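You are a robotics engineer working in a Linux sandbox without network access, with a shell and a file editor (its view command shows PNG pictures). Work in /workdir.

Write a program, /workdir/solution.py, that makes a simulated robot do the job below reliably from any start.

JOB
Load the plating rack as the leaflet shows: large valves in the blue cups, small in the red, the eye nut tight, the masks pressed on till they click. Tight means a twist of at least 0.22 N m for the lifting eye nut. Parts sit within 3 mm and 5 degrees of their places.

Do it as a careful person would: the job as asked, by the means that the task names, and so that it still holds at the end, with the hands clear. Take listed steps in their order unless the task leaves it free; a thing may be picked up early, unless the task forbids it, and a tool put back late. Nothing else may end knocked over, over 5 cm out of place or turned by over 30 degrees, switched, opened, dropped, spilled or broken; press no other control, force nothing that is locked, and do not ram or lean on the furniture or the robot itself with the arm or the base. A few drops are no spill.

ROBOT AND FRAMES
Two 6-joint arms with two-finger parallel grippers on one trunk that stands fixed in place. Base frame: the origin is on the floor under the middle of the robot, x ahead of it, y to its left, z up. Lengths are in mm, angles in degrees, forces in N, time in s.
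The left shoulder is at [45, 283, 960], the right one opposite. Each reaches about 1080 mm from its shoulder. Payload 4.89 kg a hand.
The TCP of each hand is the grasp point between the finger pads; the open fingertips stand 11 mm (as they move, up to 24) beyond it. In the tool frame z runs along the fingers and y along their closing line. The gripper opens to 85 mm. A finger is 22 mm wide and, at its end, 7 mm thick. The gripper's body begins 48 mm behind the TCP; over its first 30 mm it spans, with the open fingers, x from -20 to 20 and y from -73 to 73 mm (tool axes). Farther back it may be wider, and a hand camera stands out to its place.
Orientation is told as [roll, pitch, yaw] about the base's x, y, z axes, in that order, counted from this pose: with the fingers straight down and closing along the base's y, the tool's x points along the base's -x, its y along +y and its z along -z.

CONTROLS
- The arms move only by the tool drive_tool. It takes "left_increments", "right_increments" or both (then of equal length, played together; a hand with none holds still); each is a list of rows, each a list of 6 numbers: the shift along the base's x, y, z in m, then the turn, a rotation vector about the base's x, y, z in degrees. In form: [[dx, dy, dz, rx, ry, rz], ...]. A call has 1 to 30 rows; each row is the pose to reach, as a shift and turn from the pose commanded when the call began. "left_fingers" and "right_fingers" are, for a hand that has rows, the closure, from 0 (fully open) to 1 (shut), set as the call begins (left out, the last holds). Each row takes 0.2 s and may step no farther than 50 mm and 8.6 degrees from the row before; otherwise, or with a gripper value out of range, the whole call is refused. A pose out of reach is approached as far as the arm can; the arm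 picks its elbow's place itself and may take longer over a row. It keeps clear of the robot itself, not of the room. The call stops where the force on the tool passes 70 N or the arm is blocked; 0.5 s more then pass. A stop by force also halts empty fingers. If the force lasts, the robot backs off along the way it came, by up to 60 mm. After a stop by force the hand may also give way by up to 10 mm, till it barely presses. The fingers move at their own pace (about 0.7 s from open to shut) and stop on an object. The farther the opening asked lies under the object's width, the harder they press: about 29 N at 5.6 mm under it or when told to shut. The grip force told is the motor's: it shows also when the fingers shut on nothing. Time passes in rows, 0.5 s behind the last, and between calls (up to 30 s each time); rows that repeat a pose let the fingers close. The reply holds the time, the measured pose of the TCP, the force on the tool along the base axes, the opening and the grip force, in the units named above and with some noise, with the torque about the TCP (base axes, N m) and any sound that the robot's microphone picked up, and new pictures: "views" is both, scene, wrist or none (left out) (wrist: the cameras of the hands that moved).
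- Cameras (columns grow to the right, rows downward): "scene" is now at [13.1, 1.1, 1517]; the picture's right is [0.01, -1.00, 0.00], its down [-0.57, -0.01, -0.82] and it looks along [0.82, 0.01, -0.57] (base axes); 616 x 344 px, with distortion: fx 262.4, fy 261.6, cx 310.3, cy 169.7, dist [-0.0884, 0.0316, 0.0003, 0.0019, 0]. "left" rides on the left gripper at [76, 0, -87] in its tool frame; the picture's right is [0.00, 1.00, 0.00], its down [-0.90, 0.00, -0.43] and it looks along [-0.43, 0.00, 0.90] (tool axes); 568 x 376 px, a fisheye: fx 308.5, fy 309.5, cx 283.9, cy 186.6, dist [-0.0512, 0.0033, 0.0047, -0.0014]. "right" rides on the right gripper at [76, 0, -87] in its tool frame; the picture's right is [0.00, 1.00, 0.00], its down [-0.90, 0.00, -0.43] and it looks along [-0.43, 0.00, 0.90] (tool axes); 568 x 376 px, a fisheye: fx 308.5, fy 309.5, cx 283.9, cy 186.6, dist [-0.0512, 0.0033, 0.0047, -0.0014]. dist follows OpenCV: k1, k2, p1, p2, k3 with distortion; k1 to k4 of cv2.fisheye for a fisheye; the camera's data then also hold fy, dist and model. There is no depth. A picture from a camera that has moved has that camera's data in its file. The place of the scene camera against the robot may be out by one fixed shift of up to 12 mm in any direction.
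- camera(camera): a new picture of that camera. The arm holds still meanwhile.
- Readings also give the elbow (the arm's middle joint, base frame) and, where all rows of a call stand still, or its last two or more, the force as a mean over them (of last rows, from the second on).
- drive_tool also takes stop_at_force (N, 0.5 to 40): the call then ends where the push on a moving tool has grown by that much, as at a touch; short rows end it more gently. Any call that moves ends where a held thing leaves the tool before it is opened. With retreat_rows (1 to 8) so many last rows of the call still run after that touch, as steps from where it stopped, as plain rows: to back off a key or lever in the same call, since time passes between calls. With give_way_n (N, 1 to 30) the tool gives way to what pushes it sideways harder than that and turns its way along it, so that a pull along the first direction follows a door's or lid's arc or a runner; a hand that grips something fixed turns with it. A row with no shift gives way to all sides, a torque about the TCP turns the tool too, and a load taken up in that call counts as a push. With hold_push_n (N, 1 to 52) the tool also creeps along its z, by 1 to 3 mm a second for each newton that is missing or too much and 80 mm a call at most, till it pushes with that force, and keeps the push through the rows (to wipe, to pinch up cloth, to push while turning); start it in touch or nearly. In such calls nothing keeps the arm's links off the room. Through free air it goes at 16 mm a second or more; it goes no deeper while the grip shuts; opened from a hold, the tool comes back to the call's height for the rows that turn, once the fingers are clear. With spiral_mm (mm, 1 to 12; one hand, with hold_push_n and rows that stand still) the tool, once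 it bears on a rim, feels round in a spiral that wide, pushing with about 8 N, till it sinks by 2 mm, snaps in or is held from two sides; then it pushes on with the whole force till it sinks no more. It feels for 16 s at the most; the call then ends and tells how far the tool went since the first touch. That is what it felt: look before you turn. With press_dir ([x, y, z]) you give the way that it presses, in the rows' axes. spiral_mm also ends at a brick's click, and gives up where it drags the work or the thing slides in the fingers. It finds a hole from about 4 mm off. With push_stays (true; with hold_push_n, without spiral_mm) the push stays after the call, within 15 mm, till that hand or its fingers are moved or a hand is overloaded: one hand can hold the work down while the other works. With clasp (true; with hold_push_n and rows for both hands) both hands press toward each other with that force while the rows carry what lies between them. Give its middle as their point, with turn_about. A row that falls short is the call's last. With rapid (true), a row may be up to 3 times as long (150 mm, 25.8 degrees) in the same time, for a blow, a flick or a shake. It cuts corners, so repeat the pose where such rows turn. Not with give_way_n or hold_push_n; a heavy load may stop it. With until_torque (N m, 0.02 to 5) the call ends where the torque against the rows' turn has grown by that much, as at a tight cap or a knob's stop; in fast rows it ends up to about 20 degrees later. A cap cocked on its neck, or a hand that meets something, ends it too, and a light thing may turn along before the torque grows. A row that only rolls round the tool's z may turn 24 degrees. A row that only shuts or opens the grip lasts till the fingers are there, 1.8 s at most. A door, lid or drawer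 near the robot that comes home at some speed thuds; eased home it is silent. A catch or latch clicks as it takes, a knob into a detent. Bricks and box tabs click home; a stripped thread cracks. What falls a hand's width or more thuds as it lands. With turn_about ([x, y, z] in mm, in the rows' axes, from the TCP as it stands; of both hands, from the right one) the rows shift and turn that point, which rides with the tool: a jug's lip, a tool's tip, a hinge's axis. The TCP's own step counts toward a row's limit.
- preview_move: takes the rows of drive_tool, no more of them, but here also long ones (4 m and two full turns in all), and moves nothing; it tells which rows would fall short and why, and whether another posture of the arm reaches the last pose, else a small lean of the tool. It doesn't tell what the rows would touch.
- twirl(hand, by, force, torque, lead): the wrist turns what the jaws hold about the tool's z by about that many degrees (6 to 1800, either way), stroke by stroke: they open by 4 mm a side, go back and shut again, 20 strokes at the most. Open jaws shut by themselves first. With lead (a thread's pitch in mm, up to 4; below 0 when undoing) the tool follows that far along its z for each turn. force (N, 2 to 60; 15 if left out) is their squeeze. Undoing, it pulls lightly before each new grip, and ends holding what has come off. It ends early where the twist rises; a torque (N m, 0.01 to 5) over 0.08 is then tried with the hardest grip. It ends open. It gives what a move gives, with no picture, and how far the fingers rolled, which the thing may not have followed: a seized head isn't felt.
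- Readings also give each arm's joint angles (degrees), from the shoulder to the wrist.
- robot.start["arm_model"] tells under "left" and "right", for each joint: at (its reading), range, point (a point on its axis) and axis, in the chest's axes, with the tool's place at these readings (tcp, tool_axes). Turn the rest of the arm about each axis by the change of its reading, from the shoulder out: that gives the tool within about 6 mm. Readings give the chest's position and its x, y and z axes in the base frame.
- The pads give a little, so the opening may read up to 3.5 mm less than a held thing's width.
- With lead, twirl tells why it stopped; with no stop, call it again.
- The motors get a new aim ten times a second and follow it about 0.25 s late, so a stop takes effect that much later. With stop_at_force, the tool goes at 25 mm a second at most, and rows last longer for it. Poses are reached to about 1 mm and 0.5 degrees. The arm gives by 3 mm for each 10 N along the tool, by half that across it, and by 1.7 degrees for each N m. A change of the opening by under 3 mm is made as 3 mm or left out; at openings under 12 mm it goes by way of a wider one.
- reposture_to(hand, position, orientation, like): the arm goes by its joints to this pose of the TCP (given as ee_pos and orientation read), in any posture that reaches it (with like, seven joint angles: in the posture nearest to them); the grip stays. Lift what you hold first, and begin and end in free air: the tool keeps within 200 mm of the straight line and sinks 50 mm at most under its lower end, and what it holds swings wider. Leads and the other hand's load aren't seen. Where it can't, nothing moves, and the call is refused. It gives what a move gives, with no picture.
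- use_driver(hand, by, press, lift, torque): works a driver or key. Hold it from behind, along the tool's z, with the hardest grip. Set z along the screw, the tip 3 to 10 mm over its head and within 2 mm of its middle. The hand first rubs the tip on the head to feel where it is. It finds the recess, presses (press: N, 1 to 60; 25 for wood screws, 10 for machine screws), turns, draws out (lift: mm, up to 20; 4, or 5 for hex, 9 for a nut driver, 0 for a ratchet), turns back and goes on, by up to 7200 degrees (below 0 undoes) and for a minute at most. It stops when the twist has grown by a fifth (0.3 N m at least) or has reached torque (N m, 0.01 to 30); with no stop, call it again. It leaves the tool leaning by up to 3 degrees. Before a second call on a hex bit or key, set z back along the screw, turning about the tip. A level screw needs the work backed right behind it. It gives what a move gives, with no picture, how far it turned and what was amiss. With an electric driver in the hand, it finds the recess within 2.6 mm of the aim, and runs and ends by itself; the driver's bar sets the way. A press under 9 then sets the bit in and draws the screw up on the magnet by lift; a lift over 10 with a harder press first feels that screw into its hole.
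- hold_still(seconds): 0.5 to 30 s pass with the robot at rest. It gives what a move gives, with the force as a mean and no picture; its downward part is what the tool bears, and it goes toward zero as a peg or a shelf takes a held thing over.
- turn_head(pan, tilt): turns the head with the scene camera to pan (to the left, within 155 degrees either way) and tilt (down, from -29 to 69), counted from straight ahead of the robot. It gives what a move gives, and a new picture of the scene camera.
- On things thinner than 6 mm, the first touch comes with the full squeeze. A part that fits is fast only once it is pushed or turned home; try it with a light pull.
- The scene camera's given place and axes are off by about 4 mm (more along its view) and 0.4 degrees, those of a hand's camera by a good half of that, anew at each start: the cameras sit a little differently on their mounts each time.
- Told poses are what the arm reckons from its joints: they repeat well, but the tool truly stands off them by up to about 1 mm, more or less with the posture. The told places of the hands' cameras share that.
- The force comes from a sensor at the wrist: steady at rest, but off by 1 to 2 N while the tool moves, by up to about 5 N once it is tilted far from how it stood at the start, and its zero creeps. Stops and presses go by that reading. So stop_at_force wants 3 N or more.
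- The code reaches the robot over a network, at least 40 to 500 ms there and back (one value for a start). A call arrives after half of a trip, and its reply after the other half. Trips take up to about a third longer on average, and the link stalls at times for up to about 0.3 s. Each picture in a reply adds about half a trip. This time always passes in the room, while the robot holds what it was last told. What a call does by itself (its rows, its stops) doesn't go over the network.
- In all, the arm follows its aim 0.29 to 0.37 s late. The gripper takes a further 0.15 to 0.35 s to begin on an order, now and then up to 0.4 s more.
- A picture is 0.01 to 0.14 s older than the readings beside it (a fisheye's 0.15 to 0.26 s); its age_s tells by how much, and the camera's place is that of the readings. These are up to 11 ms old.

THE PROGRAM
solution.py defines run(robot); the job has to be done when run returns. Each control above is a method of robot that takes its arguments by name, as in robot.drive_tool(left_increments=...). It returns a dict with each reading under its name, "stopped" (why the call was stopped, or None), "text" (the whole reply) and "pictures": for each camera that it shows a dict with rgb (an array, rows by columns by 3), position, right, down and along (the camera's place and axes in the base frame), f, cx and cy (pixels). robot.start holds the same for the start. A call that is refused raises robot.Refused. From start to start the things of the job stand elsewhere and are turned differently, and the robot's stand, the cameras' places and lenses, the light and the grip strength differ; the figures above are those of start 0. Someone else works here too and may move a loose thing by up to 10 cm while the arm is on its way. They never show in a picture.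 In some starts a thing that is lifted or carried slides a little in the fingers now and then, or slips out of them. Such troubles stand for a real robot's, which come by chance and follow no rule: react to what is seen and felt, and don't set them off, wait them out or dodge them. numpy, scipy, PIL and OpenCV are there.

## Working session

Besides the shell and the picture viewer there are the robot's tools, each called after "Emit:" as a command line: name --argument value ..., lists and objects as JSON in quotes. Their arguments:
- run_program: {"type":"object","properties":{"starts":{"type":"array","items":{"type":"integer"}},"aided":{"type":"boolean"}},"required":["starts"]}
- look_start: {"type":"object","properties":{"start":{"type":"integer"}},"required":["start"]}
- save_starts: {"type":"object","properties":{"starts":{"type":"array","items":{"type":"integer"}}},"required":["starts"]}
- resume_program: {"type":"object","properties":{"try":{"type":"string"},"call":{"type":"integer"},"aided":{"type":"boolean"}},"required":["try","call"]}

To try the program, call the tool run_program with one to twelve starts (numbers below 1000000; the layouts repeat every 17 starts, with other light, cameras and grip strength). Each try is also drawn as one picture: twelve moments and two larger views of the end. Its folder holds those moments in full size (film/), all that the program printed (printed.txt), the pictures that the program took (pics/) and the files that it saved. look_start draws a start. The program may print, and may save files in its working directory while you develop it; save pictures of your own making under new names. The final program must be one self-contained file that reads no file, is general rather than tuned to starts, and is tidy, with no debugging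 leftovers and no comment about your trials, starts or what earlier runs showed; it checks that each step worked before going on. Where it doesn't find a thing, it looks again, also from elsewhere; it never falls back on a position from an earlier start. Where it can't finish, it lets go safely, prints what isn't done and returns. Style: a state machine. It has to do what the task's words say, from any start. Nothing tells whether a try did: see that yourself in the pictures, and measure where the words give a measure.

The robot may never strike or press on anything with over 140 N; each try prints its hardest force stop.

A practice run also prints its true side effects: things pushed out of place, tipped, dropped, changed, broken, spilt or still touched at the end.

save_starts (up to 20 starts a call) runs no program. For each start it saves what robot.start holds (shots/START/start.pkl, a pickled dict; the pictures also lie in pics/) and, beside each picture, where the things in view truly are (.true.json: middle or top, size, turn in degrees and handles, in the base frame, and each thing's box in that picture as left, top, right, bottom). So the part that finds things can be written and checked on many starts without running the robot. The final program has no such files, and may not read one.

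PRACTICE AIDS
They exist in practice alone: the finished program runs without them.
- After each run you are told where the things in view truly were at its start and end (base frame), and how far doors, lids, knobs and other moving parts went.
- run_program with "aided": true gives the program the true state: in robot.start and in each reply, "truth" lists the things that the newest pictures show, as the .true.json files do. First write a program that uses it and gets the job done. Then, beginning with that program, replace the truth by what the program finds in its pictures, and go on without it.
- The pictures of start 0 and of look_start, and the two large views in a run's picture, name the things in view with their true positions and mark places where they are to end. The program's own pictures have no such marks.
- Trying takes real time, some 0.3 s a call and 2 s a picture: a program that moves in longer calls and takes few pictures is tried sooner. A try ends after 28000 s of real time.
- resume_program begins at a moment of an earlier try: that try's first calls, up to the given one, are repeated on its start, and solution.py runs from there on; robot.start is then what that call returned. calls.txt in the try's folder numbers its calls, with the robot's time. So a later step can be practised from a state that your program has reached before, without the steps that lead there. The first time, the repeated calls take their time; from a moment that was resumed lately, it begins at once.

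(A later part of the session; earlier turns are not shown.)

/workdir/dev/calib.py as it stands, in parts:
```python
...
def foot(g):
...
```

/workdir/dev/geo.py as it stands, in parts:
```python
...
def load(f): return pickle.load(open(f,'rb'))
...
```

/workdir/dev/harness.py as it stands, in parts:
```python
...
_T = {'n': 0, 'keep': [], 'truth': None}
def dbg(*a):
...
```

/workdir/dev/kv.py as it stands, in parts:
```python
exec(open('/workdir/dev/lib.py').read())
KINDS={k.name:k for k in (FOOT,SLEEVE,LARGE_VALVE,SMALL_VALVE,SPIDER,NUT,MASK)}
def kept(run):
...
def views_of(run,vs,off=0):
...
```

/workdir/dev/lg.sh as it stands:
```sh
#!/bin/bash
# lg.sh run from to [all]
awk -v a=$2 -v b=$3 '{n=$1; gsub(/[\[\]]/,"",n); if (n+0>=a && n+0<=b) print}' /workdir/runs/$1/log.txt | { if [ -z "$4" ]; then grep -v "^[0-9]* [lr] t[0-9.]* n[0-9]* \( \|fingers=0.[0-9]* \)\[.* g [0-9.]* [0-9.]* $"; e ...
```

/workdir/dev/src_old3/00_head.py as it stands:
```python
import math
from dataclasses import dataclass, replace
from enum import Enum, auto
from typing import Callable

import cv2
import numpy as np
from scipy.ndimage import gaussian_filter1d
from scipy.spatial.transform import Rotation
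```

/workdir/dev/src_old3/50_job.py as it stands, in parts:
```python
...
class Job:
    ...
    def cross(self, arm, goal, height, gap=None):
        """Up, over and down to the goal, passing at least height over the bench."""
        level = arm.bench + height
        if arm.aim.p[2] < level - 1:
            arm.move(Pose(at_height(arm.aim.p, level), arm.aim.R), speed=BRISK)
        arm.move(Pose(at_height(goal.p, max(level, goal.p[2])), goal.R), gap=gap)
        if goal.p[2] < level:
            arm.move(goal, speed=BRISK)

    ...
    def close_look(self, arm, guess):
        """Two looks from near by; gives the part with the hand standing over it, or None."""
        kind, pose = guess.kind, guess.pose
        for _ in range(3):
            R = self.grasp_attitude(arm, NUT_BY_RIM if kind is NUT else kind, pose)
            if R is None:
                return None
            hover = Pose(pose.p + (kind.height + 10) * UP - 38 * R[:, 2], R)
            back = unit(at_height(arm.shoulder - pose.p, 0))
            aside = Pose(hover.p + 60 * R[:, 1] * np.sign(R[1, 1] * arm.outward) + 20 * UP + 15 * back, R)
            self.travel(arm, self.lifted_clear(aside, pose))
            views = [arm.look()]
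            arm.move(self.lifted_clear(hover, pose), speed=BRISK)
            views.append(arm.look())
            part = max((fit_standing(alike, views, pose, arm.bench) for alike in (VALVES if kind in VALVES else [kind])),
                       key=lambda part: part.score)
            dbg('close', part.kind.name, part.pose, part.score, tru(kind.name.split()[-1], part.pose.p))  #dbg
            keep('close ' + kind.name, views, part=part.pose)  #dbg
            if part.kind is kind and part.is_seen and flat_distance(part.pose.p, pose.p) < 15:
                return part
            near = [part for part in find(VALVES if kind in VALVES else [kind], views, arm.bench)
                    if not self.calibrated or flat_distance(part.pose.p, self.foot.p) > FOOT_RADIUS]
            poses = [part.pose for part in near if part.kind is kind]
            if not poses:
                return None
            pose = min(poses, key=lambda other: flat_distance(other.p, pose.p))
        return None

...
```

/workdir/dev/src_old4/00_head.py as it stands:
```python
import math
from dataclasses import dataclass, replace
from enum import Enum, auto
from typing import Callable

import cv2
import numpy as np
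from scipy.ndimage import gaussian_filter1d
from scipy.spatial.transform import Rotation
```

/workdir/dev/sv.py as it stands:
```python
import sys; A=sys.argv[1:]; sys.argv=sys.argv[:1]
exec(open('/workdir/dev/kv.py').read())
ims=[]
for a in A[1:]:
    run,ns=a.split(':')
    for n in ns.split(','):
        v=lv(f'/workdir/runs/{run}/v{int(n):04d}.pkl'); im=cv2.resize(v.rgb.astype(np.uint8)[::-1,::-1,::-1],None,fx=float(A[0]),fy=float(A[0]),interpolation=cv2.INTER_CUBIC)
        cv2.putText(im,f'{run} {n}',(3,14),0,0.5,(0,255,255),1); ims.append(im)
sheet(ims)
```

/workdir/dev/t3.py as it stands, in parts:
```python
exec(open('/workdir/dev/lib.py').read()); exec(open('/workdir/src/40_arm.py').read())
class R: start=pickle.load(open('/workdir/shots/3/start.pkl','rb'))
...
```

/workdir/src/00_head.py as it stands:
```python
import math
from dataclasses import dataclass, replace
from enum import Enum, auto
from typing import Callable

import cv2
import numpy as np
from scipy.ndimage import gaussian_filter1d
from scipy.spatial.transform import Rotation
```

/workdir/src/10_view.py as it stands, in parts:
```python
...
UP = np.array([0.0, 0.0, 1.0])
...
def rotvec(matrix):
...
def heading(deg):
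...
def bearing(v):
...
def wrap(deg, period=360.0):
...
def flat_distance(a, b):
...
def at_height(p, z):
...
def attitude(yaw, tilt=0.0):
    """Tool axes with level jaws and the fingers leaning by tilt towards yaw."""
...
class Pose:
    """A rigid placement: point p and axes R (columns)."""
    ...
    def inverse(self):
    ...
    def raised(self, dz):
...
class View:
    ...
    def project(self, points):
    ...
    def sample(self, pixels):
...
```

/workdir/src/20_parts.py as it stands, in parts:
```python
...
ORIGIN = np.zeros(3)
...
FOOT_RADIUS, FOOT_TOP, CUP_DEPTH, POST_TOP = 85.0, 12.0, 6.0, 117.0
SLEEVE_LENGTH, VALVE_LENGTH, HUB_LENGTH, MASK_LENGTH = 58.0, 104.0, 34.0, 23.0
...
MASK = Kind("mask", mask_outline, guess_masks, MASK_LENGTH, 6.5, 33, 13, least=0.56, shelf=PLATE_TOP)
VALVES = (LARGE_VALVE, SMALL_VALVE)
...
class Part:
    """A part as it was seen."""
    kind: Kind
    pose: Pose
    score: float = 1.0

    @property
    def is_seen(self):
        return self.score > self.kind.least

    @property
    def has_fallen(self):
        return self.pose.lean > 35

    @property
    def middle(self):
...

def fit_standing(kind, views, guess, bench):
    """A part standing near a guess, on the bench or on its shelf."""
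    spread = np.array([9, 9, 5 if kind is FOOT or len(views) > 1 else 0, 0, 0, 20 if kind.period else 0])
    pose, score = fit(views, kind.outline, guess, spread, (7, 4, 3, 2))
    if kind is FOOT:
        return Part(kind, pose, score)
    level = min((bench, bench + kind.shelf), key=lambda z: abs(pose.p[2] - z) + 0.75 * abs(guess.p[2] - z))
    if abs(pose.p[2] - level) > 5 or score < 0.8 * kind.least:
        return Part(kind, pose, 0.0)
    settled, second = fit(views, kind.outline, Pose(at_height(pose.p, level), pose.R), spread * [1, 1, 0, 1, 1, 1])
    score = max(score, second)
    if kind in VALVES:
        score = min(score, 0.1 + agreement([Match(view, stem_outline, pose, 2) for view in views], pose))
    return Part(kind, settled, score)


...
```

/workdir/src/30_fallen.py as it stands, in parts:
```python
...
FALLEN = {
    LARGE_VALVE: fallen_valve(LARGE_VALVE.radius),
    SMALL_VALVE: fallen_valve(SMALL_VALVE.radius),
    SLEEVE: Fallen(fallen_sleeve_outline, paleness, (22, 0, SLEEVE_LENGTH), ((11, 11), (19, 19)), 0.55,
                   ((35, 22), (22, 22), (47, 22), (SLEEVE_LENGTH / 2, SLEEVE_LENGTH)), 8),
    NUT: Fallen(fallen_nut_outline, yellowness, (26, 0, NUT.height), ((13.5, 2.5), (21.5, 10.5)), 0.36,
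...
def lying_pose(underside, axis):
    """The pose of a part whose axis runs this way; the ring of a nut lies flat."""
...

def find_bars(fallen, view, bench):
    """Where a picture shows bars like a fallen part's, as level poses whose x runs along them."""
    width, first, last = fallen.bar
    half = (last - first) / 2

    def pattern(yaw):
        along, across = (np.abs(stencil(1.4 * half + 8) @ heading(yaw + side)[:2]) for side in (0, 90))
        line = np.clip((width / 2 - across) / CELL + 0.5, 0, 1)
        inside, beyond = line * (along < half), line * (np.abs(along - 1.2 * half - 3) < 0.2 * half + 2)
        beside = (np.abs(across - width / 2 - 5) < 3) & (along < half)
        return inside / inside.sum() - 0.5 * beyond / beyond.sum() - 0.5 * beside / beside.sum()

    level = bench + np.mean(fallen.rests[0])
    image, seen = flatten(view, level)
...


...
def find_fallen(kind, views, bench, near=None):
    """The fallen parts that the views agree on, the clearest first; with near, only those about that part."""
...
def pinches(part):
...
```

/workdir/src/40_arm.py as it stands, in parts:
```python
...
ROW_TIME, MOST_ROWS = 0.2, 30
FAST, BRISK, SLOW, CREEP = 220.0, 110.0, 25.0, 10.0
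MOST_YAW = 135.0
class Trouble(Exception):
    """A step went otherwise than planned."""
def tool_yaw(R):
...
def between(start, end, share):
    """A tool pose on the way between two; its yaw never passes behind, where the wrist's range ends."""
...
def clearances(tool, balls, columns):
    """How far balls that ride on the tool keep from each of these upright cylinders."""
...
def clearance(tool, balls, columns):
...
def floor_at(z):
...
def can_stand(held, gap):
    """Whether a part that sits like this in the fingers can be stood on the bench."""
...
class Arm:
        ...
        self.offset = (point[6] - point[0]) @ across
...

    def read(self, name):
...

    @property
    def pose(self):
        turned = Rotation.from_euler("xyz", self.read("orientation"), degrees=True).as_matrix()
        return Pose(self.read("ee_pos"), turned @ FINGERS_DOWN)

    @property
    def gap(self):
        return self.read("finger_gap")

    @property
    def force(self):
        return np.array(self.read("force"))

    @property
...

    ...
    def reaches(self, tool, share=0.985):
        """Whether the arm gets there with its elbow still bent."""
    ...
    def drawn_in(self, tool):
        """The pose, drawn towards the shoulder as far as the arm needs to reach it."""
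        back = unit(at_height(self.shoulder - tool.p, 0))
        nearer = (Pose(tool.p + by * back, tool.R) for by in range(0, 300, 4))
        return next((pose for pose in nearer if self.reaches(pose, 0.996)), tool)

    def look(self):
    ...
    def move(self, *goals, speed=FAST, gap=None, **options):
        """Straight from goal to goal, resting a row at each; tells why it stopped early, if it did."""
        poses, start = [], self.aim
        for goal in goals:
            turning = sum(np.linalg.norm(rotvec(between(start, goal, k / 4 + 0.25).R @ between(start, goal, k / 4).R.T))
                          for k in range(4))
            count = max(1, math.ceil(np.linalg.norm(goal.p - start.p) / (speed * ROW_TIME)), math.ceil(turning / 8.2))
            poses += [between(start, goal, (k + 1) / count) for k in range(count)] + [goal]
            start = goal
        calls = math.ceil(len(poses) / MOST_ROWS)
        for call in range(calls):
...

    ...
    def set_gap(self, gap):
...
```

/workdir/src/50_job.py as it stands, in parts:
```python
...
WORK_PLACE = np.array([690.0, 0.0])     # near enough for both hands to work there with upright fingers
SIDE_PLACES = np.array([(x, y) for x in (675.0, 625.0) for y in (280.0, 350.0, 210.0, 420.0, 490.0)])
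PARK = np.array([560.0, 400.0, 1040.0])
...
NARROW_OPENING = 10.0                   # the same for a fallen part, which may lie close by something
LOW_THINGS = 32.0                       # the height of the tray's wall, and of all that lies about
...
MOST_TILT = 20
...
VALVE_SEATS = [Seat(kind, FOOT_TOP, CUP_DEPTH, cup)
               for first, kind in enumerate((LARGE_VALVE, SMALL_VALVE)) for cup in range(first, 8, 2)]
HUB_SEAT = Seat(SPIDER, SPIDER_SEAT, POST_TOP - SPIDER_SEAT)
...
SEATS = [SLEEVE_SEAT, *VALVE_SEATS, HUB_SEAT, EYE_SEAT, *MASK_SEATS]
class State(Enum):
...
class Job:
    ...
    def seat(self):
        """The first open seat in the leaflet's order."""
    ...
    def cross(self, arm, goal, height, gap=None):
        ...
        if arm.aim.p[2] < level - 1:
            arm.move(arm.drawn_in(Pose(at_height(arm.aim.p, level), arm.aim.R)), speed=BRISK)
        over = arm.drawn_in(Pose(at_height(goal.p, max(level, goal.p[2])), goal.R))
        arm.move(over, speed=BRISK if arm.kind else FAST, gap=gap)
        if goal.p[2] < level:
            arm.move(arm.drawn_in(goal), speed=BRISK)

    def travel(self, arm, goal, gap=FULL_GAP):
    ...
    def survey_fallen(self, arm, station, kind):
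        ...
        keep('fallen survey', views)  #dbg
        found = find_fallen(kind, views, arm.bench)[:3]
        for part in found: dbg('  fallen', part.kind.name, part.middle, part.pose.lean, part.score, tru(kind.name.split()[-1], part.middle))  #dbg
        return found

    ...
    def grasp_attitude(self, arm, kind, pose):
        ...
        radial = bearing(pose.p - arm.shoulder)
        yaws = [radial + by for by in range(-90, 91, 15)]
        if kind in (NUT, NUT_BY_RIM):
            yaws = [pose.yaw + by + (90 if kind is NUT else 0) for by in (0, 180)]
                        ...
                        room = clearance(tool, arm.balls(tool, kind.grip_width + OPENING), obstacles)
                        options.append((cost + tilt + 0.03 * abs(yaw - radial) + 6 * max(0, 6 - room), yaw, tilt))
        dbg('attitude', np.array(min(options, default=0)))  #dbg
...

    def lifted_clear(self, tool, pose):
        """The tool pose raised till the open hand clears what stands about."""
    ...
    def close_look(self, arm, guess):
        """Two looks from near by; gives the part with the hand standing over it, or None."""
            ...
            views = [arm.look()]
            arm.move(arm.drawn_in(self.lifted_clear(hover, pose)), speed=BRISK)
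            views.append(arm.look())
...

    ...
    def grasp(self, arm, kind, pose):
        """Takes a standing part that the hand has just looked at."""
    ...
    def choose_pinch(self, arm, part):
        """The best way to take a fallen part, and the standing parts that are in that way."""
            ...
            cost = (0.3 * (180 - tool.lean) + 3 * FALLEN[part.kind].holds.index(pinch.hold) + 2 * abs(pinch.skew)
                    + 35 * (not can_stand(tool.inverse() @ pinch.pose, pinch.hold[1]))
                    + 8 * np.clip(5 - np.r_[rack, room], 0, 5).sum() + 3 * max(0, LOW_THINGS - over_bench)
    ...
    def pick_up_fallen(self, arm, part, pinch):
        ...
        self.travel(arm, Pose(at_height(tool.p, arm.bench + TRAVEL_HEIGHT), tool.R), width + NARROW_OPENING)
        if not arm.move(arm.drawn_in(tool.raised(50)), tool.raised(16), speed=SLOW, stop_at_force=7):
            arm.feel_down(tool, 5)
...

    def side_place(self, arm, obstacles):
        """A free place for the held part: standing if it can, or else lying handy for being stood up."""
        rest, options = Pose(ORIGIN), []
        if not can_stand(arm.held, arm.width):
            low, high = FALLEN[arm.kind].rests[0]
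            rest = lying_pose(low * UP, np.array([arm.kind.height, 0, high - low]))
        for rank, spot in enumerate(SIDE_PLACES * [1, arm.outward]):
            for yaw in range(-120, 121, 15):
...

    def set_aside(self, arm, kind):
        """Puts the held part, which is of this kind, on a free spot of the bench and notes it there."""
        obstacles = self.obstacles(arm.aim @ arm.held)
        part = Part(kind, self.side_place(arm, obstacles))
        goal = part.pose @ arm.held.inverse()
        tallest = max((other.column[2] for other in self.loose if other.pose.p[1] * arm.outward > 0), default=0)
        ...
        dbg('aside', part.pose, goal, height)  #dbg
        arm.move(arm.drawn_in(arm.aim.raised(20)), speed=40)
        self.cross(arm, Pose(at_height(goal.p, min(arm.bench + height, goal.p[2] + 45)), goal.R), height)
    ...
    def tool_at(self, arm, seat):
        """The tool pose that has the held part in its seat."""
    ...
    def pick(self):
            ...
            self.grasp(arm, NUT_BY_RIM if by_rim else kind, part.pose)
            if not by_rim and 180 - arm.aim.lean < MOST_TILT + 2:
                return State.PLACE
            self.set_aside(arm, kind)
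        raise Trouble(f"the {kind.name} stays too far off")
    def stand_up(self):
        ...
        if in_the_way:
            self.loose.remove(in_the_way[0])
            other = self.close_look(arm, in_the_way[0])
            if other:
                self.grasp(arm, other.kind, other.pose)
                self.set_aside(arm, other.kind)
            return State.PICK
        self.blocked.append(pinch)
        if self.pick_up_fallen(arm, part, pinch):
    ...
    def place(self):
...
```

```bash
cd /workdir && cat > dev/ed.py <<'E'
def sub(f,a,b):
    f='/workdir/'+f; s=open(f).read(); assert s.count(a)==1,(f,s.count(a),a); open(f,'w').write(s.replace(a,b))
H,V,P,F,A,J='src/00_head.py','src/10_view.py','src/20_parts.py','src/30_fallen.py','src/40_arm.py','src/50_job.py'
E
python - <<'E'
exec(open('/workdir/dev/ed.py').read())
sub(A,'''        nearer = (Pose(tool.p + by * back, tool.R) for by in range(0, 300, 4))
        return next((pose for pose in nearer if self.reaches(pose, 0.996)), tool)
''','''        nearer = (Pose(tool.p + by * back, tool.R) for by in range(0, 300, 2))
        return next((pose for pose in nearer if self.reaches(pose, 0.997)), tool)

    def way(self, start, goal, count):
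        """The poses of so many even steps to a goal, each within reach."""
        return [self.drawn_in(between(start, goal, (k + 1) / count)) for k in range(count)]
''')
sub(A,'''        poses, start = [], self.aim
        for goal in goals:
            turning = sum(np.linalg.norm(rotvec(between(start, goal, k / 4 + 0.25).R @ between(start, goal, k / 4).R.T))
                          for k in range(4))
            count = max(1, math.ceil(np.linalg.norm(goal.p - start.p) / (speed * ROW_TIME)), math.ceil(turning / 8.2))
            poses += [between(start, goal, (k + 1) / count) for k in range(count)] + [goal]
            start = goal
''','''        poses, start = [], self.aim
        for goal in goals:
            way = [self.drawn_in(start), *self.way(start, goal, 6)]
            rows = max(max(np.linalg.norm(b.p - a.p) / (speed * ROW_TIME), np.linalg.norm(rotvec(b.R @ a.R.T)) / 8.2)
                       for a, b in zip(way, way[1:]))
            poses += self.way(start, goal, max(1, math.ceil(6 * rows - 0.01))) + way[-1:]
            start = way[-1]
''')
sub(A,"FAST, BRISK, SLOW, CREEP = 220.0,","FAST, BRISK, SLOW, CREEP = 210.0,")
s=open(J).read()
for a,b in (("arm.move(arm.drawn_in(Pose(at_height(arm.aim.p, level), arm.aim.R)), speed=BRISK)","arm.move(Pose(at_height(arm.aim.p, level), arm.aim.R), speed=BRISK)"),
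 ("over = arm.drawn_in(Pose(at_height(goal.p, max(level, goal.p[2])), goal.R))","over = Pose(at_height(goal.p, max(level, goal.p[2])), goal.R)"),
 ("arm.move(arm.drawn_in(goal), speed=BRISK)","arm.move(goal, speed=BRISK)"),
 ("arm.move(arm.drawn_in(self.lifted_clear(hover, pose)), speed=BRISK)","arm.move(self.lifted_clear(hover, pose), speed=BRISK)"),
 ("arm.move(arm.drawn_in(tool.raised(50)), tool.raised(16),","arm.move(tool.raised(50), tool.raised(16),"),
 ("arm.move(arm.drawn_in(arm.aim.raised(20)), speed=40)","arm.move(arm.aim.raised(20), speed=40)")): sub(J,a,b)
# inverted masks
sub(P,'''    score: float = 1.0

''','''    score: float = 1.0
    is_inverted: bool = False

''')
sub(P,'''def fit_standing(kind, views, guess, bench):''','''def shows_hollow(views, pose):
    """Whether a standing mask has its dark opening on top."""
    ring = np.array([heading(angle) for angle in range(0, 360, 30)])
    top = pose.place(MASK_LENGTH * UP + np.array([1.2 * ring, 4.8 * ring]))
    shades = [view.sample(view.project(top))[..., 0].mean(1) for view in views]
    return np.mean([middle / rim for middle, rim in shades]) < 0.65


def fit_standing(kind, views, guess, bench):''')
sub(P,"    return Part(kind, settled, score)\n","    return Part(kind, settled, score, kind is MASK and shows_hollow(views, settled))\n")
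sub(J,'''            if not by_rim and 180 - arm.aim.lean < MOST_TILT + 2:
                return State.PLACE
''','''            if part.is_inverted:
                self.set_aside(arm, kind, Pose(5 * UP, attitude(0, -55) @ arm.held.R))
                return State.RECOVER
            if not by_rim and 180 - arm.aim.lean < MOST_TILT + 2:
                return State.PLACE
''')
sub(J,'''    def side_place(self, arm, obstacles):
        """A free place for the held part: standing if it can, or else lying handy for being stood up."""
        rest, options = Pose(ORIGIN), []
        if not can_stand(arm.held, arm.width):
            low, high = FALLEN[arm.kind].rests[0]
            rest = lying_pose(low * UP, np.array([arm.kind.height, 0, high - low]))
''','''    def side_place(self, arm, rest, obstacles):
        """A free place for the held part to rest like this; a lying one is turned handy for being stood up."""
        options = []
''')
sub(J,'''    def set_aside(self, arm, kind):
        """Puts the held part, which is of this kind, on a free spot of the bench and notes it there."""
        obstacles = self.obstacles(arm.aim @ arm.held)
        part = Part(kind, self.side_place(arm, obstacles))
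''','''    def set_aside(self, arm, kind, rest=None):
        """Puts the held part, which is of this kind, on a free spot of the bench and notes it there."""
        obstacles = self.obstacles(arm.aim @ arm.held)
        rest = rest or (Pose(ORIGIN) if can_stand(arm.held, arm.width) else lying_on_bench(kind))
        part = Part(kind, self.side_place(arm, rest, obstacles))
''')
sub(F,'''def find_bars(''','''def lying_on_bench(kind):
    low, high = FALLEN[kind].rests[0]
    return lying_pose(low * UP, np.array([kind.height, 0, high - low]))


def find_bars(''')
sub(J,"for x in (675.0, 625.0) for y in (280.0, 350.0, 210.0, 420.0, 490.0)]","for x in (675.0, 620.0) for y in (280.0, 350.0, 210.0, 420.0, 490.0)]")
sub(J,"+ 35 * (not can_stand(","+ (25 + 10 * self.setbacks) * (not can_stand(")
sub(J,"options.append((cost + tilt + 0.03 * abs(yaw - radial) + 6 * max(0, 6 - room), yaw, tilt))",
 "options.append((cost + tilt + 0.03 * abs(yaw - liked) + 6 * max(0, 6 - room), yaw, tilt))")
sub(J,'''        yaws = [radial + by for by in range(-90, 91, 15)]
''','''        yaws, liked = [radial + by for by in range(-90, 91, 15)], radial + wrap(75 * self.setbacks, 180)
''')
sub(J,'''        found = find_fallen(kind, views, arm.bench)[:3]
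''','''        others = [part for part in self.loose if kind in VALVES and part.kind not in VALVES]
        found = [part for part in find_fallen(kind, views, arm.bench)
                 if all(flat_distance(part.middle, other.middle) > other.kind.radius + 30 for other in others)][:3]
''')
E
cat > dev/t19.py <<'E'
import sys; sys.argv=sys.argv[:1]
exec(open('/workdir/dev/kv.py').read())
def ratio(views,pose):
    ring = np.array([heading(angle) for angle in range(0, 360, 30)])
    top = pose.place(MASK_LENGTH * UP + np.array([1.2 * ring, 4.8 * ring]))
    return [round(float(a/b),2) for a,b in [view.sample(view.project(top))[..., 0].mean(1) for view in views]]
for run in ('015_start9','015_start10','016_start14','016_start16','016_start18','016_start15'):
    print(run,[np.mean(ratio(views_of(run,vs),P['part'])).round(2) for l,vs,P in kept(run) if l=='close mask'])
for l,vs,P in kept('020_start9'):
    if (l=='survey' and vs[0][0] in (66,114)) or (l=='close mask' and vs[0][0] in range(250,440)):
        v=views_of('020_start9',vs); p=fit_standing(MASK,v,Pose([866,-275,749]),741); print(vs[0][0],p.score,p.is_inverted,ratio(v,p.pose))
E
python dev/t19.py | sed 's/np.float64//g'; grep -n "def choose_pinch" -A28 src/50_job.py
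```

```text
015_start9 [(1.27), (1.2), (1.22), (1.25), (1.19), (1.17), (1.23), (1.16)]
015_start10 [(1.12), (1.19), (1.17), (1.17), (1.18), (1.12), (1.19), (1.14)]
016_start14 [(1.28), (1.15), (1.14), (1.18), (1.18), (1.2), (1.21), (1.15)]
016_start16 [(1.32), (1.28), (1.25), (1.15), (1.3), (1.16), (1.16), (1.17)]
016_start18 [(1.21), (1.12), (1.16), (1.16), (1.14), (1.13), (1.12), (1.1)]
016_start15 [(1.3), (1.12), (1.17), (1.12), (1.1), (1.1), (1.08), (1.12), (1.12)]
66 0.913984549833796 True [0.48, 0.3]
114 0.9168043071240157 True [0.49, 0.32]
261 0.9188392130485481 True [0.27, 0.28]
378 0.8541604054353434 True [0.39, 0.47]
431 0.8781312412460571 True [0.38, 0.3]
314:    def choose_pinch(self, arm, part):
315-        """The best way to take a fallen part, and the standing parts that are in that way."""
316-        radial, options = bearing(part.middle - arm.shoulder), []
317-        for pinch in pinches(part):
318-            tool, yaw = pinch.tool, tool_yaw(pinch.tool.R)
319-            if max(abs(yaw), abs(yaw - radial)) > MOST_YAW or not arm.reaches(tool, 0.996):
320-                continue
321-            balls = arm.balls(tool, pinch.hold[1] + NARROW_OPENING)
322-            rack = clearances(tool, balls, self.rack_columns)
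323-            over_bench = clearance(tool, balls[balls[:, 3] > 27], [floor_at(arm.bench)])
324-            if min(*rack[1:], over_bench) < 1:
325-                continue
326-            room = clearances(tool, balls, [other.column for other in self.loose])
327-            cost = (0.3 * (180 - tool.lean) + 3 * FALLEN[part.kind].holds.index(pinch.hold) + 2 * abs(pinch.skew)
328-                    + (25 + 10 * self.setbacks) * (not can_stand(tool.inverse() @ pinch.pose, pinch.hold[1]))
329-                    + 8 * np.clip(5 - np.r_[rack, room], 0, 5).sum() + 3 * max(0, LOW_THINGS - over_bench)
330-                    + sum(45 * (pinch.hold == tried.hold) + 15 * (tool.R[:, 2] @ tried.tool.R[:, 2] > 0.93)
331-                          for tried in self.blocked))
332-            options.append((cost, pinch, [other for other, apart in zip(self.loose, room) if apart < 2]))
333-        if not options:
334-            raise Trouble(f"the fallen {part.kind.name} is out of reach")
335-        dbg('pinch', *[(round(c), p.hold, p.skew, round(tool_yaw(p.tool.R)), round(180 - p.tool.lean), len(b)) for c, p, b in sorted(options, key=lambda o: o[0])[:3]])  #dbg
336-        return min(options, key=lambda option: option[0])[1:]
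337-
338-    def pick_up_fallen(self, arm, part, pinch):
339-        """Feels its way down to a fallen part and lifts it; tells whether the fingers got there."""
340-        tool, width = pinch.tool, pinch.hold[1]
341-        self.travel(arm, Pose(at_height(tool.p, arm.bench + TRAVEL_HEIGHT), tool.R), width + NARROW_OPENING)
342-        if not arm.move(tool.raised(50), tool.raised(16), speed=SLOW, stop_at_force=7):
```

```bash
cd /workdir && python - <<'E'
exec(open('/workdir/dev/ed.py').read())
sub(P,"for middle, rim in shades]) < 0.65","for middle, around in shades]) < 0.8")
sub(P,"[middle / rim for","[middle / around for")
sub(J,'''    @property
    def rack_columns(self):
        if not self.calibrated:
            return []
        x, y, z = self.foot.p
        return [(x, y, z + FOOT_TOP, FOOT_RADIUS), (x, y, z + POST_TOP, 5),
                *(Part(seat.kind, self.foot @ seat.pose).column for seat in self.seated)]

    def obstacles(self, but):
        """The rack and all parts but the one with this pose, as upright cylinders."""
        return self.rack_columns + [part.column for part in self.loose + self.fallen[:1]
                                    if flat_distance(part.pose.p, but.p) > 8]
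''','''    def part_in(self, seat):
        return Part(seat.kind, self.foot @ seat.pose)

    @property
    def foot_columns(self):
        x, y, z = self.foot.p
        return [(x, y, z + FOOT_TOP, FOOT_RADIUS), (x, y, z + POST_TOP, 5)]

    def obstacles(self, but):
        """The rack and all parts but the one with this pose, as upright cylinders."""
        if not self.calibrated:
            return []
        others = [part for part in self.loose + self.fallen[:1] if flat_distance(part.pose.p, but.p) > 8]
        return self.foot_columns + [part.column for part in (*others, *map(self.part_in, self.seated))]
''')
s=open(J).read(); i=s.index("    def choose_pinch"); j=s.index("    def pick_up_fallen")
s=s[:i]+'''    def choose_pinch(self, arm, part):
        """The best way to take a fallen part, and the standing parts that are in that way."""
        free = [seat for seat in self.seated if seat in VALVE_SEATS and HUB_SEAT not in self.seated]
        movable = self.loose + [self.part_in(seat) for seat in free]
        fixed = self.foot_columns + [self.part_in(seat).column for seat in self.seated if seat not in free]
        radial, options = bearing(part.middle - arm.shoulder), []
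        for pinch in pinches(part):
            tool, yaw = pinch.tool, tool_yaw(pinch.tool.R)
            if max(abs(yaw), abs(yaw - radial)) > MOST_YAW or not arm.reaches(tool, 0.996):
                continue
            balls = arm.balls(tool, pinch.hold[1] + NARROW_OPENING)
            rack = clearances(tool, balls, fixed)
            over_bench = clearance(tool, balls[balls[:, 3] > 27], [floor_at(arm.bench)])
            if min(*rack[1:], over_bench) < 1:
                continue
            room = clearances(tool, balls, [other.column for other in movable])
            cost = (0.3 * (180 - tool.lean) + 3 * FALLEN[part.kind].holds.index(pinch.hold) + 2 * abs(pinch.skew)
                    + (25 + 10 * self.setbacks) * (not can_stand(tool.inverse() @ pinch.pose, pinch.hold[1]))
                    + 8 * np.clip(5 - np.r_[rack, room], 0, 5).sum() + 3 * max(0, LOW_THINGS - over_bench)
                    + sum(45 * (pinch.hold == tried.hold) + 15 * (tool.R[:, 2] @ tried.tool.R[:, 2] > 0.93)
                          for tried in self.blocked))
            options.append((cost, pinch, [other for other, apart in zip(movable, room) if apart < 2]))
        if not options:
            raise Trouble(f"the fallen {part.kind.name} is out of reach")
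        dbg('pinch', *[(round(c), p.hold, p.skew, round(tool_yaw(p.tool.R)), round(180 - p.tool.lean), len(b)) for c, p, b in sorted(options, key=lambda o: o[0])[:3]])  #dbg
        return min(options, key=lambda option: option[0])[1:]

    def clear_away(self, arm, part):
        """Sets aside a part that stands in the way, even a valve that is in its cup."""
        if part in self.loose:
            self.loose.remove(part)
            part = self.close_look(arm, part)
        else:
            self.seated = [seat for seat in self.seated if flat_distance(self.part_in(seat).pose.p, part.pose.p) > 1]
            self.travel(arm, Pose(part.pose.p + (part.kind.height + 50) * UP, attitude(0)))
        if part:
            self.grasp(arm, part.kind, part.pose)
            self.set_aside(arm, part.kind)

'''+s[j:]
open(J,'w').write(s)
sub(J,'''            self.loose.remove(in_the_way[0])
            other = self.close_look(arm, in_the_way[0])
            if other:
                self.grasp(arm, other.kind, other.pose)
                self.set_aside(arm, other.kind)
            return State.PICK
''','''            self.clear_away(arm, in_the_way[0])
            return State.PICK
''')
E
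cat > dev/x_slip.py <<'E'
def patch(job):
    """the whole job, with parts let go on their way at chosen seats"""
    bring = Job.bring
    def bring2(self, arm, seat):
        slips = SLIPS[int(abs(self.robot.start['right_ee_pos'][2]) * 10) % len(SLIPS) if PICKBY is None else PICKBY(self)]
        f = slips.pop(SEATS.index(seat), None)
        if f is None: return bring(self, arm, seat)
        above = self.tool_at(arm, seat).raised(self.clear_of_rack - seat.height)
        up = Pose(at_height(arm.aim.p, above.p[2]), arm.aim.R); w = arm.width
        if f < 0: a, b = between(arm.aim, up, max(0, -f - 0.15)), up
        else:
            arm.move(up, speed=BRISK); d = flat_distance(up.p, above.p)
            a, b = between(up, above, max(0, f - 25 / d)), between(up, above, min(1, f + 45 / d))
        arm.move(a, speed=BRISK); arm.kind = None
        arm.move(b, speed=BRISK, gap=w + 6); arm.set_gap(0); arm.look()
        dbg('DROP', seat.kind.name, f, [(t['name'][-10:], t['centre'], t['tilt']) for t in _T['truth'] or [] if t['tilt'] > 2])
        raise Trouble('let go on purpose')
    Job.bring = bring2
    if not RESUME: job.first_foot = None
E
cat > dev/x_slipA.py <<'E'
exec(open('/workdir/dev/x_slip.py').read()) if False else None
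E
rm dev/x_slipA.py
python - <<'E'
import pickle
for s in range(17):
    try: print(s,pickle.load(open(f'/workdir/shots/{s}/start.pkl','rb'))['right_ee_pos'],end='; ')
    except Exception as e: pass
E
```

```text
0 [499.8, -253.8, 1141.6]; 1 [606.1, -303.1, 1081.8]; 2 [623.0, -257.0, 1038.4]; 3 [522.2, -203.5, 1126.3]; 4 [620.0, -252.3, 1035.7]; 5 [609.7, -282.1, 1099.4]; 6 [642.4, -200.9, 1051.7]; 7 [534.1, -169.3, 1056.8]; 8 [498.6, -256.9, 1084.6]; 9 [580.6, -200.4, 1085.6]; 10 [535.7, -163.6, 1094.1]; 11 [559.3, -289.6, 1082.0]; 12 [513.4, -224.9, 1133.2]; 13 [646.8, -249.6, 1081.0]; 14 [565.6, -271.1, 1098.1]; 15 [515.5, -219.7, 1108.7]; 16 [525.8, -275.2, 1109.4]; 
```

```bash
cd /workdir && cat > dev/x_slip.py <<'E'
def patch(job):
    """the whole job, with parts let go on their way at chosen seats"""
    bring = Job.bring
    slips = SLIPS.get('resume' if RESUME else int(job.robot.start['right_ee_pos'][0]), {})
    def bring2(self, arm, seat):
        f = slips.pop(SEATS.index(seat), None)
        if f is None: return bring(self, arm, seat)
        above = self.tool_at(arm, seat).raised(self.clear_of_rack - seat.height)
        up = Pose(at_height(arm.aim.p, above.p[2]), arm.aim.R); w = arm.width
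        if f < 0: a, b = between(arm.aim, up, max(0, -f - 0.15)), up
        else:
            arm.move(up, speed=BRISK); d = flat_distance(up.p, above.p)
            a, b = between(up, above, max(0, f - 25 / d)), between(up, above, min(1, f + 45 / d))
        arm.move(a, speed=BRISK); arm.kind = None
        arm.move(b, speed=BRISK, gap=w + 6); arm.set_gap(0); arm.look()
        dbg('DROP', seat.kind.name, f, [(t['name'][-10:], t['centre'], t['tilt']) for t in _T['truth'] or [] if t['tilt'] > 2])
        raise Trouble('let go on purpose')
    Job.bring = bring2
E
cat > dev/slipb.sh <<'E'
#!/bin/bash
# slipb.sh "SLIPS dict" build options...
cd /workdir; (cat dev/x_slip.py; echo "SLIPS=$1") > /tmp/x_slip.py; shift; python dev/build.py dev extra=/tmp/x_slip.py "$@"
E
cat > dev/ev.sh <<'E'
#!/bin/bash
# ev.sh RUN [from] [to]: the events of a run
cd /workdir; awk -v a=${2:-0} -v b=${3:-9999} '{n=$1; gsub(/[\[\]]/,"",n); if (n+0>=a && n+0<=b) print}' runs/$1/log.txt | grep -E "DROP|STOOD|TROUBLE|\] pinch|close fallen|leant|aside|STATE (RECOVER|FINISH|DONE)${MORE:+|$MORE}" | sed 's/  */ /g; s/\[ /[/g; s/ \]/]/g; s/tip mask/m/g; s/ z\[[^]]*\]//; s/\.0\b//g; s/\([0-9][0-9][0-9]\)\.[0-9]*/\1/g; s/) (.*//' | cut -c1-${W:-150}
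E
chmod +x dev/*.sh; sed -i 's/; s\/) (\.\*\/\/'"'"'/; \/pinch (\/s\/) (.*\/)\/'"'"'/' dev/ev.sh; tail -1 dev/ev.sh; dev/slipb.sh "{513:{2:-0.8,4:0.8,7:0.5},623:{3:0.6,5:-0.6,8:0.9}}" calls=900 wall=2700 stop=9
```

```text
cd /workdir; awk -v a=${2:-0} -v b=${3:-9999} '{n=$1; gsub(/[\[\]]/,"",n); if (n+0>=a && n+0<=b) print}' runs/$1/log.txt | grep -E "DROP|STOOD|TROUBLE|\] pinch|close fallen|leant|aside|STATE (RECOVER|FINISH|DONE)${MORE:+|$MORE}" | sed 's/  */ /g; s/\[ /[/g; s/ \]/]/g; s/tip mask/m/g; s/ z\[[^]]*\]//; s/\.0\b//g; s/\([0-9][0-9][0-9]\)\.[0-9]*/\1/g; /pinch (/s/) (.*/)/' | cut -c1-${W:-150}
1866 lines
```

Emit:
run_program --starts '[12,2]' --aided true

```text
start 12: the program ran to its end; ended at 940 s after 519 calls; force stops 0; side effects: none; picture: runs/021_start12/film.png
truly, at the start (base frame, mm): plating rack foot middle [918.0, 0.0, 798.0], turned -92.0 degrees; unplated intake valve middle [879.0, 348.0, 796.0], turned -113.0 degrees; unplated exhaust valve middle [837.0, 249.0, 796.0], turned -113.0 degrees; unplated intake valve middle [914.0, 275.0, 796.0], turned -113.0 degrees; unplated exhaust valve middle [858.0, 299.0, 796.0], turned -113.0 degrees; unplated intake valve middle [817.0, 199.0, 796.0], turned -113.0 degrees; unplated exhaust valve middle [935.0, 325.0, 796.0], turned -113.0 degrees; unplated intake valve middle [893.0, 226.0, 796.0], turned -113.0 degrees; unplated exhaust valve middle [872.0, 176.0, 796.0], turned -113.0 degrees; spacer sleeve middle [874.0, -345.0, 769.0], turned -96.0 degrees; stem spider middle [1033.0, -197.0, 757.0], turned -86.0 degrees; tip mask middle [835.0, -155.0, 759.0], turned -90.0 degrees; tip mask middle [825.0, -193.0, 759.0], turned -94.0 degrees; tip mask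 middle [828.0, -241.0, 759.0], turned -102.0 degrees; tip mask middle [835.0, -275.0, 759.0], turned -90.0 degrees; tip mask middle [875.0, -155.0, 759.0], turned -90.0 degrees
truly, at the end (base frame, mm): plating rack foot middle [684.0, -2.0, 798.0], turned -88.0 degrees; unplated intake valve middle [709.0, -57.0, 804.0], turned 165.0 degrees; unplated exhaust valve middle [628.0, 19.0, 804.0], turned -120.0 degrees; unplated intake valve middle [630.0, -27.0, 804.0], turned -123.0 degrees; unplated exhaust valve middle [663.0, -59.0, 804.0], turned -40.0 degrees; unplated intake valve middle [738.0, 23.0, 804.0], turned -117.0 degrees; unplated exhaust valve middle [740.0, -22.0, 804.0], turned -127.0 degrees; unplated intake valve middle [659.0, 52.0, 804.0], turned 158.0 degrees; unplated exhaust valve middle [705.0, 55.0, 804.0], turned 161.0 degrees; spacer sleeve middle [684.0, -2.0, 781.0], turned -82.0 degrees; stem spider middle [1033.0, -197.0, 757.0], turned -86.0 degrees; tip mask middle [835.0, -155.0, 759.0], turned -90.0 degrees; tip mask middle [828.0, -241.0, 759.0], turned -102.0 degrees; tip mask middle [835.0, -275.0, 759.0], turned -90.0 degrees; tip mask middle [875.0, -155.0, 759.0], turned -90.0 degrees; tip mask middle [861.0, -183.0, 759.0], turned -93.0 degrees
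PLACE: let go on purpose
PLACE: the part has slipped out of the fingers
PLACE: the part has slipped out of the fingers
PLACE: let go on purpose
BUDGET/STOP
calls 519 wall 1383

start 2: the program ran to its end; ended at 1899 s after 900 calls; force stops 0; side effects: none; picture: runs/021_start2/film.png
truly, at the start (base frame, mm): plating rack foot middle [921.0, 12.0, 798.0], turned -84.0 degrees; unplated intake valve middle [839.0, 360.0, 796.0], turned -111.0 degrees; unplated exhaust valve middle [800.0, 260.0, 796.0], turned -111.0 degrees; unplated intake valve middle [876.0, 288.0, 796.0], turned -111.0 degrees; unplated exhaust valve middle [820.0, 310.0, 796.0], turned -111.0 degrees; unplated intake valve middle [781.0, 209.0, 796.0], turned -111.0 degrees; unplated exhaust valve middle [895.0, 338.0, 796.0], turned -111.0 degrees; unplated intake valve middle [856.0, 238.0, 796.0], turned -111.0 degrees; unplated exhaust valve middle [836.0, 187.0, 796.0], turned -111.0 degrees; spacer sleeve middle [833.0, -343.0, 769.0], turned -65.0 degrees; stem spider middle [999.0, -185.0, 757.0], turned -81.0 degrees; tip mask middle [835.0, -155.0, 759.0], turned -90.0 degrees; tip mask middle [826.0, -189.0, 759.0], turned -92.0 degrees; tip mask middle [825.0, -234.0, 759.0], turned -88.0 degrees; tip mask middle [835.0, -275.0, 759.0], turned -90.0 degrees; tip mask middle [873.0, -145.0, 759.0], turned -77.0 degrees
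truly, at the end (base frame, mm): plating rack foot middle [714.0, -51.0, 798.0], turned -86.0 degrees; unplated intake valve middle [661.0, -77.0, 804.0], turned 158.0 degrees; unplated exhaust valve middle [733.0, 6.0, 804.0], turned 171.0 degrees; unplated intake valve middle [688.0, 3.0, 804.0], turned -123.0 degrees; unplated exhaust valve middle [657.0, -32.0, 804.0], turned -127.0 degrees; unplated intake valve middle [768.0, -24.0, 804.0], turned -116.0 degrees; unplated exhaust valve middle [854.0, -215.0, 753.0], turned -65.0 degrees; unplated intake valve middle [741.0, -104.0, 804.0], turned 87.0 degrees; unplated exhaust valve middle [695.0, -107.0, 804.0], turned -115.0 degrees; spacer sleeve middle [714.0, -51.0, 781.0], turned -51.0 degrees; stem spider middle [999.0, -185.0, 757.0], turned -81.0 degrees; tip mask middle [835.0, -155.0, 759.0], turned -90.0 degrees; tip mask middle [572.0, -267.0, 747.0], turned 50.0 degrees; tip mask middle [827.0, -253.0, 759.0], turned -49.0 degrees; tip mask middle [835.0, -275.0, 759.0], turned -90.0 degrees; tip mask middle [857.0, -195.0, 759.0], turned -60.0 degrees
PLACE: let go on purpose
PLACE: let go on purpose
PLACE: let go on purpose
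PICK: no small valve is to be seen
BUDGET/STOP
calls 901 wall 2624
```

```bash
cd /workdir; for r in 021_start12 021_start2; do echo == $r; W=190 dev/ev.sh $r; done
```

```text
== 021_start12
 [113] DROP large valve -0.8 []
 [113] TROUBLE PLACE let go on purpose
 [113] STATE RECOVER 2 wall 334
 [197] TROUBLE PLACE the part has slipped out of the fingers
 [197] STATE RECOVER 4 wall 557
 [272] TROUBLE PLACE the part has slipped out of the fingers
 [272] STATE RECOVER 5 wall 739
 [372] DROP small valve 0.5 [('aust valve', [775, 77, 749], 96)]
 [372] TROUBLE PLACE let go on purpose
 [372] STATE RECOVER 7 wall 990
 [435] close fallen small valve [775 76.59 749] -91.11 97.21 0.56 TRUE [775, 77, 749] y56 t96
 [435] close fallen small valve [771 31.64 750] 84.27 93.07 0.31 TRUE [738, 23, 804] y-117 t0
 [435] pinch (45, (45, 7), 0, -91, 0, 0)
 [440] pinch over [0.45 0.27 -0.01] [0.3 -0.7 0.3]
 [442] aside <[675 280 754] y-135 l95.9> <[705 311 766] y-135 l178> 150
 [462] close fallen small valve [711 316 748] 44.39 97.54 0.59 TRUE [712, 317, 748] y162 t96
 [462] pinch (12, (45, 7), 0, 44, 40, 0)
 [467] pinch over [-0.48 0.25 0.01] [0.1 -0.6 0.2]
 [469] aside <[675 280 740] y0.1 l0> <[655 280 790] y179 l122> 180
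== 021_start2
 [133] DROP large valve 0.6 [('take valve', [782, 116, 765], 82)]
 [133] TROUBLE PLACE let go on purpose
 [133] STATE RECOVER 3 wall 357
 [243] close fallen large valve [782 117 763] 57.48 83.19 0.63 TRUE [782, 116, 765] y-177 t82
 [243] pinch (9, (45, 7), 0, 57, 30, 0)
 [248] pinch over [0.3 0.38 0.64] [-0.3 0.1 2.4]
 [250] aside <[675 280 740] y-0.1 l0> <[656 279 793] y179 l126> 190
 [293] DROP small valve -0.6 []
 [293] TROUBLE PLACE let go on purpose
 [293] STATE RECOVER 5 wall 814
 [414] DROP small valve 0.9 [('aust valve', [854, -215, 753], 92), ('m', [572, -267, 747], 90)]
 [414] TROUBLE PLACE let go on purpose
 [414] STATE RECOVER 8 wall 1140
 [670] TROUBLE PICK no small valve is to be seen
 [670] STATE RECOVER 8 wall 1974
```

View /workdir/runs/021_start2/film.png

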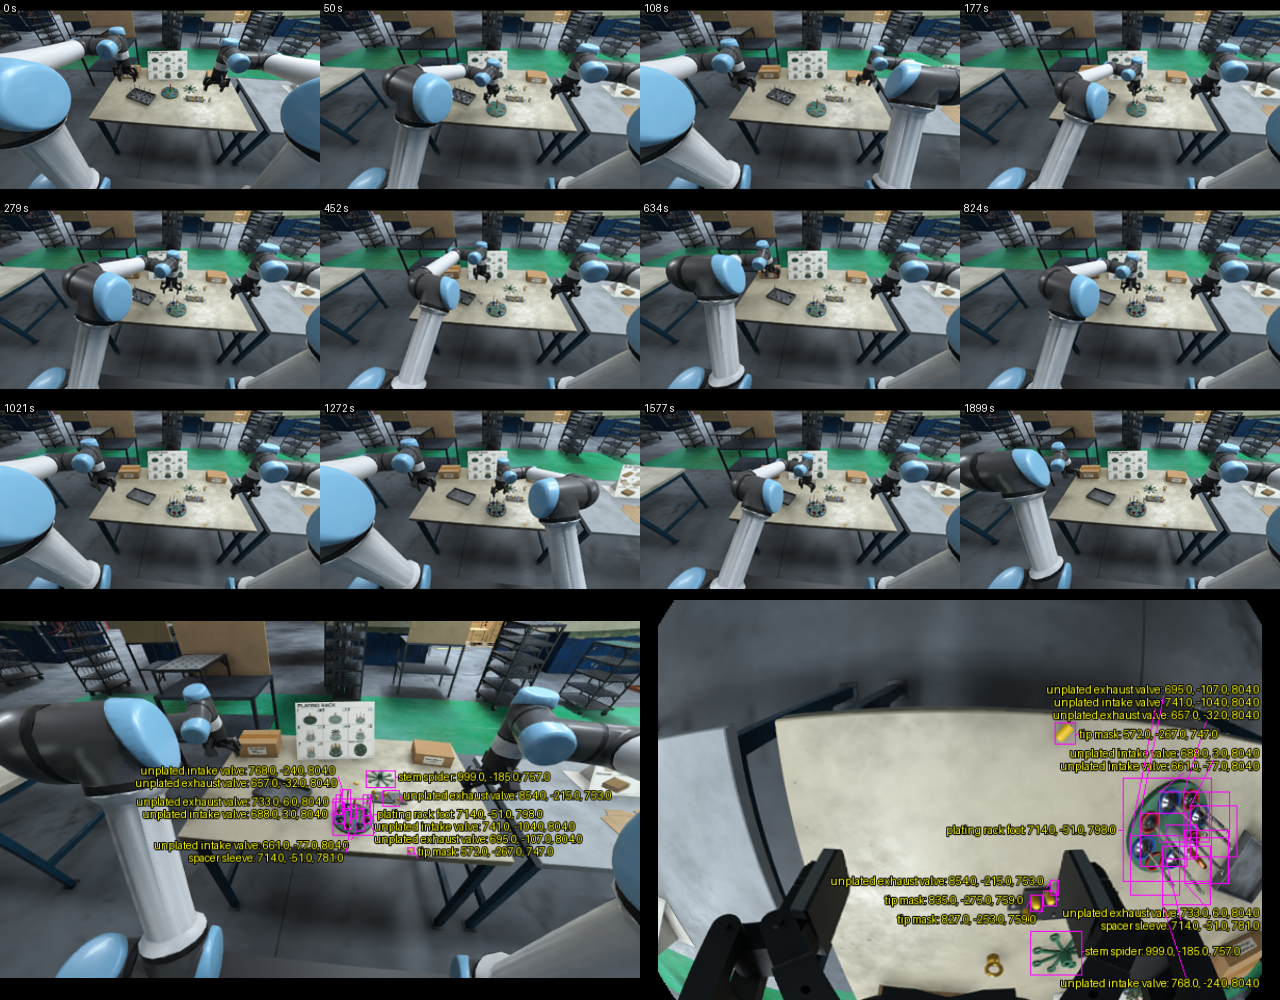

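```bash
cd /workdir && grep "\] foot" runs/021_start2/log.txt | sed 's/  */ /g; s/\[ /[/g' | awk '{print $1,$3,$4,$6,$8}' | awk 'NR==1||($2-0<0)||1' | python -c "
import sys,re
last=None
for l in sys.stdin:
    n=re.findall(r'-?\d+\.?\d*',l); p=(float(n[1]),float(n[2]))
    if last is None or abs(p[0]-last[0])+abs(p[1]-last[1])>3: print(l.strip())
    last=p
"; python - <<'E'
import sys; sys.argv=sys.argv[:1]
exec(open('/workdir/dev/kv.py').read())
print([(l[7:8],v[0][0],v[0][1][0]) for l,v,P in kept('021_start2') if 'fallen' in l and 414<v[0][0]<680])
E
MORE="fallen" dev/ev.sh 021_start2 414 670 | cut -c1-110 | head -40
```

```text
[62] <[715.33 -51.14 ] l0.0>
[('s', 462, 'l'), ('c', 478, 'r'), ('s', 520, 'l'), ('c', 528, 'r'), ('c', 541, 'l'), ('s', 553, 'r'), ('s', 560, 'l'), ('c', 568, 'r'), ('c', 580, 'r'), ('c', 592, 'r'), ('s', 603, 'r'), ('c', 611, 'l'), ('c', 623, 'l'), ('c', 636, 'r'), ('s', 648, 'l'), ('s', 655, 'r'), ('c', 662, 'r')]
 [414] DROP small valve 0.9 [('aust valve', [854, -215, 753], 92), ('m', [572, -267, 747], 90)]
 [414] TROUBLE PLACE let go on purpose
 [414] STATE RECOVER 8 wall 1140
 [466] fallen small valve [767 -123 760] 94.6 0.33 TRUE [741, -104, 804] y87 t0
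 [524] fallen large valve [803 -107 769] 81.75 0.4 TRUE [741, -104, 804] y87 t0
 [524] fallen small valve [764 273 766] 90.73 0.31 TRUE [733, 6, 804] y171 t0
 [564] fallen small valve [716 -147 762] 87.11 0.51 TRUE [695, -107, 804] y-115 t0
 [564] fallen small valve [803 -86.7 748] 98.63 0.42 TRUE [741, -104, 804] y87 t0
 [564] fallen small valve [789 -161 747] 96.5 0.42 TRUE [741, -104, 804] y87 t0
 [607] fallen small valve [752 235 768] 86.2 0.39 TRUE [733, 6, 804] y171 t0
 [607] fallen small valve [750 14.46 762] 98.98 0.36 TRUE [733, 6, 804] y171 t0
 [607] fallen small valve [714 -42.3 747] 95.2 0.33 TRUE [733, 6, 804] y171 t0
 [659] fallen small valve [1034 -372 751] 101 0.31 TRUE [854, -215, 753] y-65 t92
 [670] TROUBLE PICK no small valve is to be seen
 [670] STATE RECOVER 8 wall 1974
```

```bash
cd /workdir && W=170 dev/lg.sh 021_start2 12 24 | head -14; python dev/t13.py v 021_start2:553,603,655 | cut -c1-130; python dev/sv.py 1 021_start2:553,555,557
```

```text
14 r t25.9 n6 stop_at=12 [689.8, 0.0, 837.8] [0.0, -19.9, 26.4] F [0.5, -1.3, -15.8] Tz 0.1 g 9.5 36.8 
15 r t28.3 n8 stop_at=12 [689.8, 0.7, 828.5] [0.1, -19.8, 26.4] F [2.1, -0.6, -13.6] Tz 0.05 g 9.5 36.7 TOUCH8
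 [15] set down over [-0.2 0.7 0.18] [2.1 -0.6 -13.6]
 [17] STATE CALIBRATE 0 wall 45
021_start2 553 fallen survey 20.5s [((854.0, -215.0, 753.0), 92)]
   small valve [733. -24. 773.] b71 l123 0.35 ??
   small valve [ 854. -216.  753.] b28 l92 0.33 ('exhaust valve', 92, array([-0.2, -1. , -0.3]))
021_start2 603 fallen survey 18.4s [((854.0, -215.0, 753.0), 92)]
   small valve [758.  27. 763.] b43 l105 0.49 ??
   small valve [752. 235. 768.] b-112 l86 0.39 ??
   small valve [ 891. -198.  752.] b-152 l89 0.39 ??
   small valve [ 854. -218.  752.] b27 l95 0.38 ('exhaust valve', 92, array([ 0.2, -3.3, -1.2]))
   small valve [793.  70. 757.] b-128 l84 0.36 ??
   small valve [714. -43. 747.] b35 l94 0.32 ??
021_start2 655 fallen survey 18.1s [((854.0, -215.0, 753.0), 92)]
   small valve [ 853. -216.  754.] b29 l93 0.33 ('exhaust valve', 92, array([-0.6, -1.2,  0.6]))
   small valve [1035. -373.  751.] b-54 l101 0.32 ??
   small valve [ 900. -190.  760.] b25 l106 0.31 ??
```

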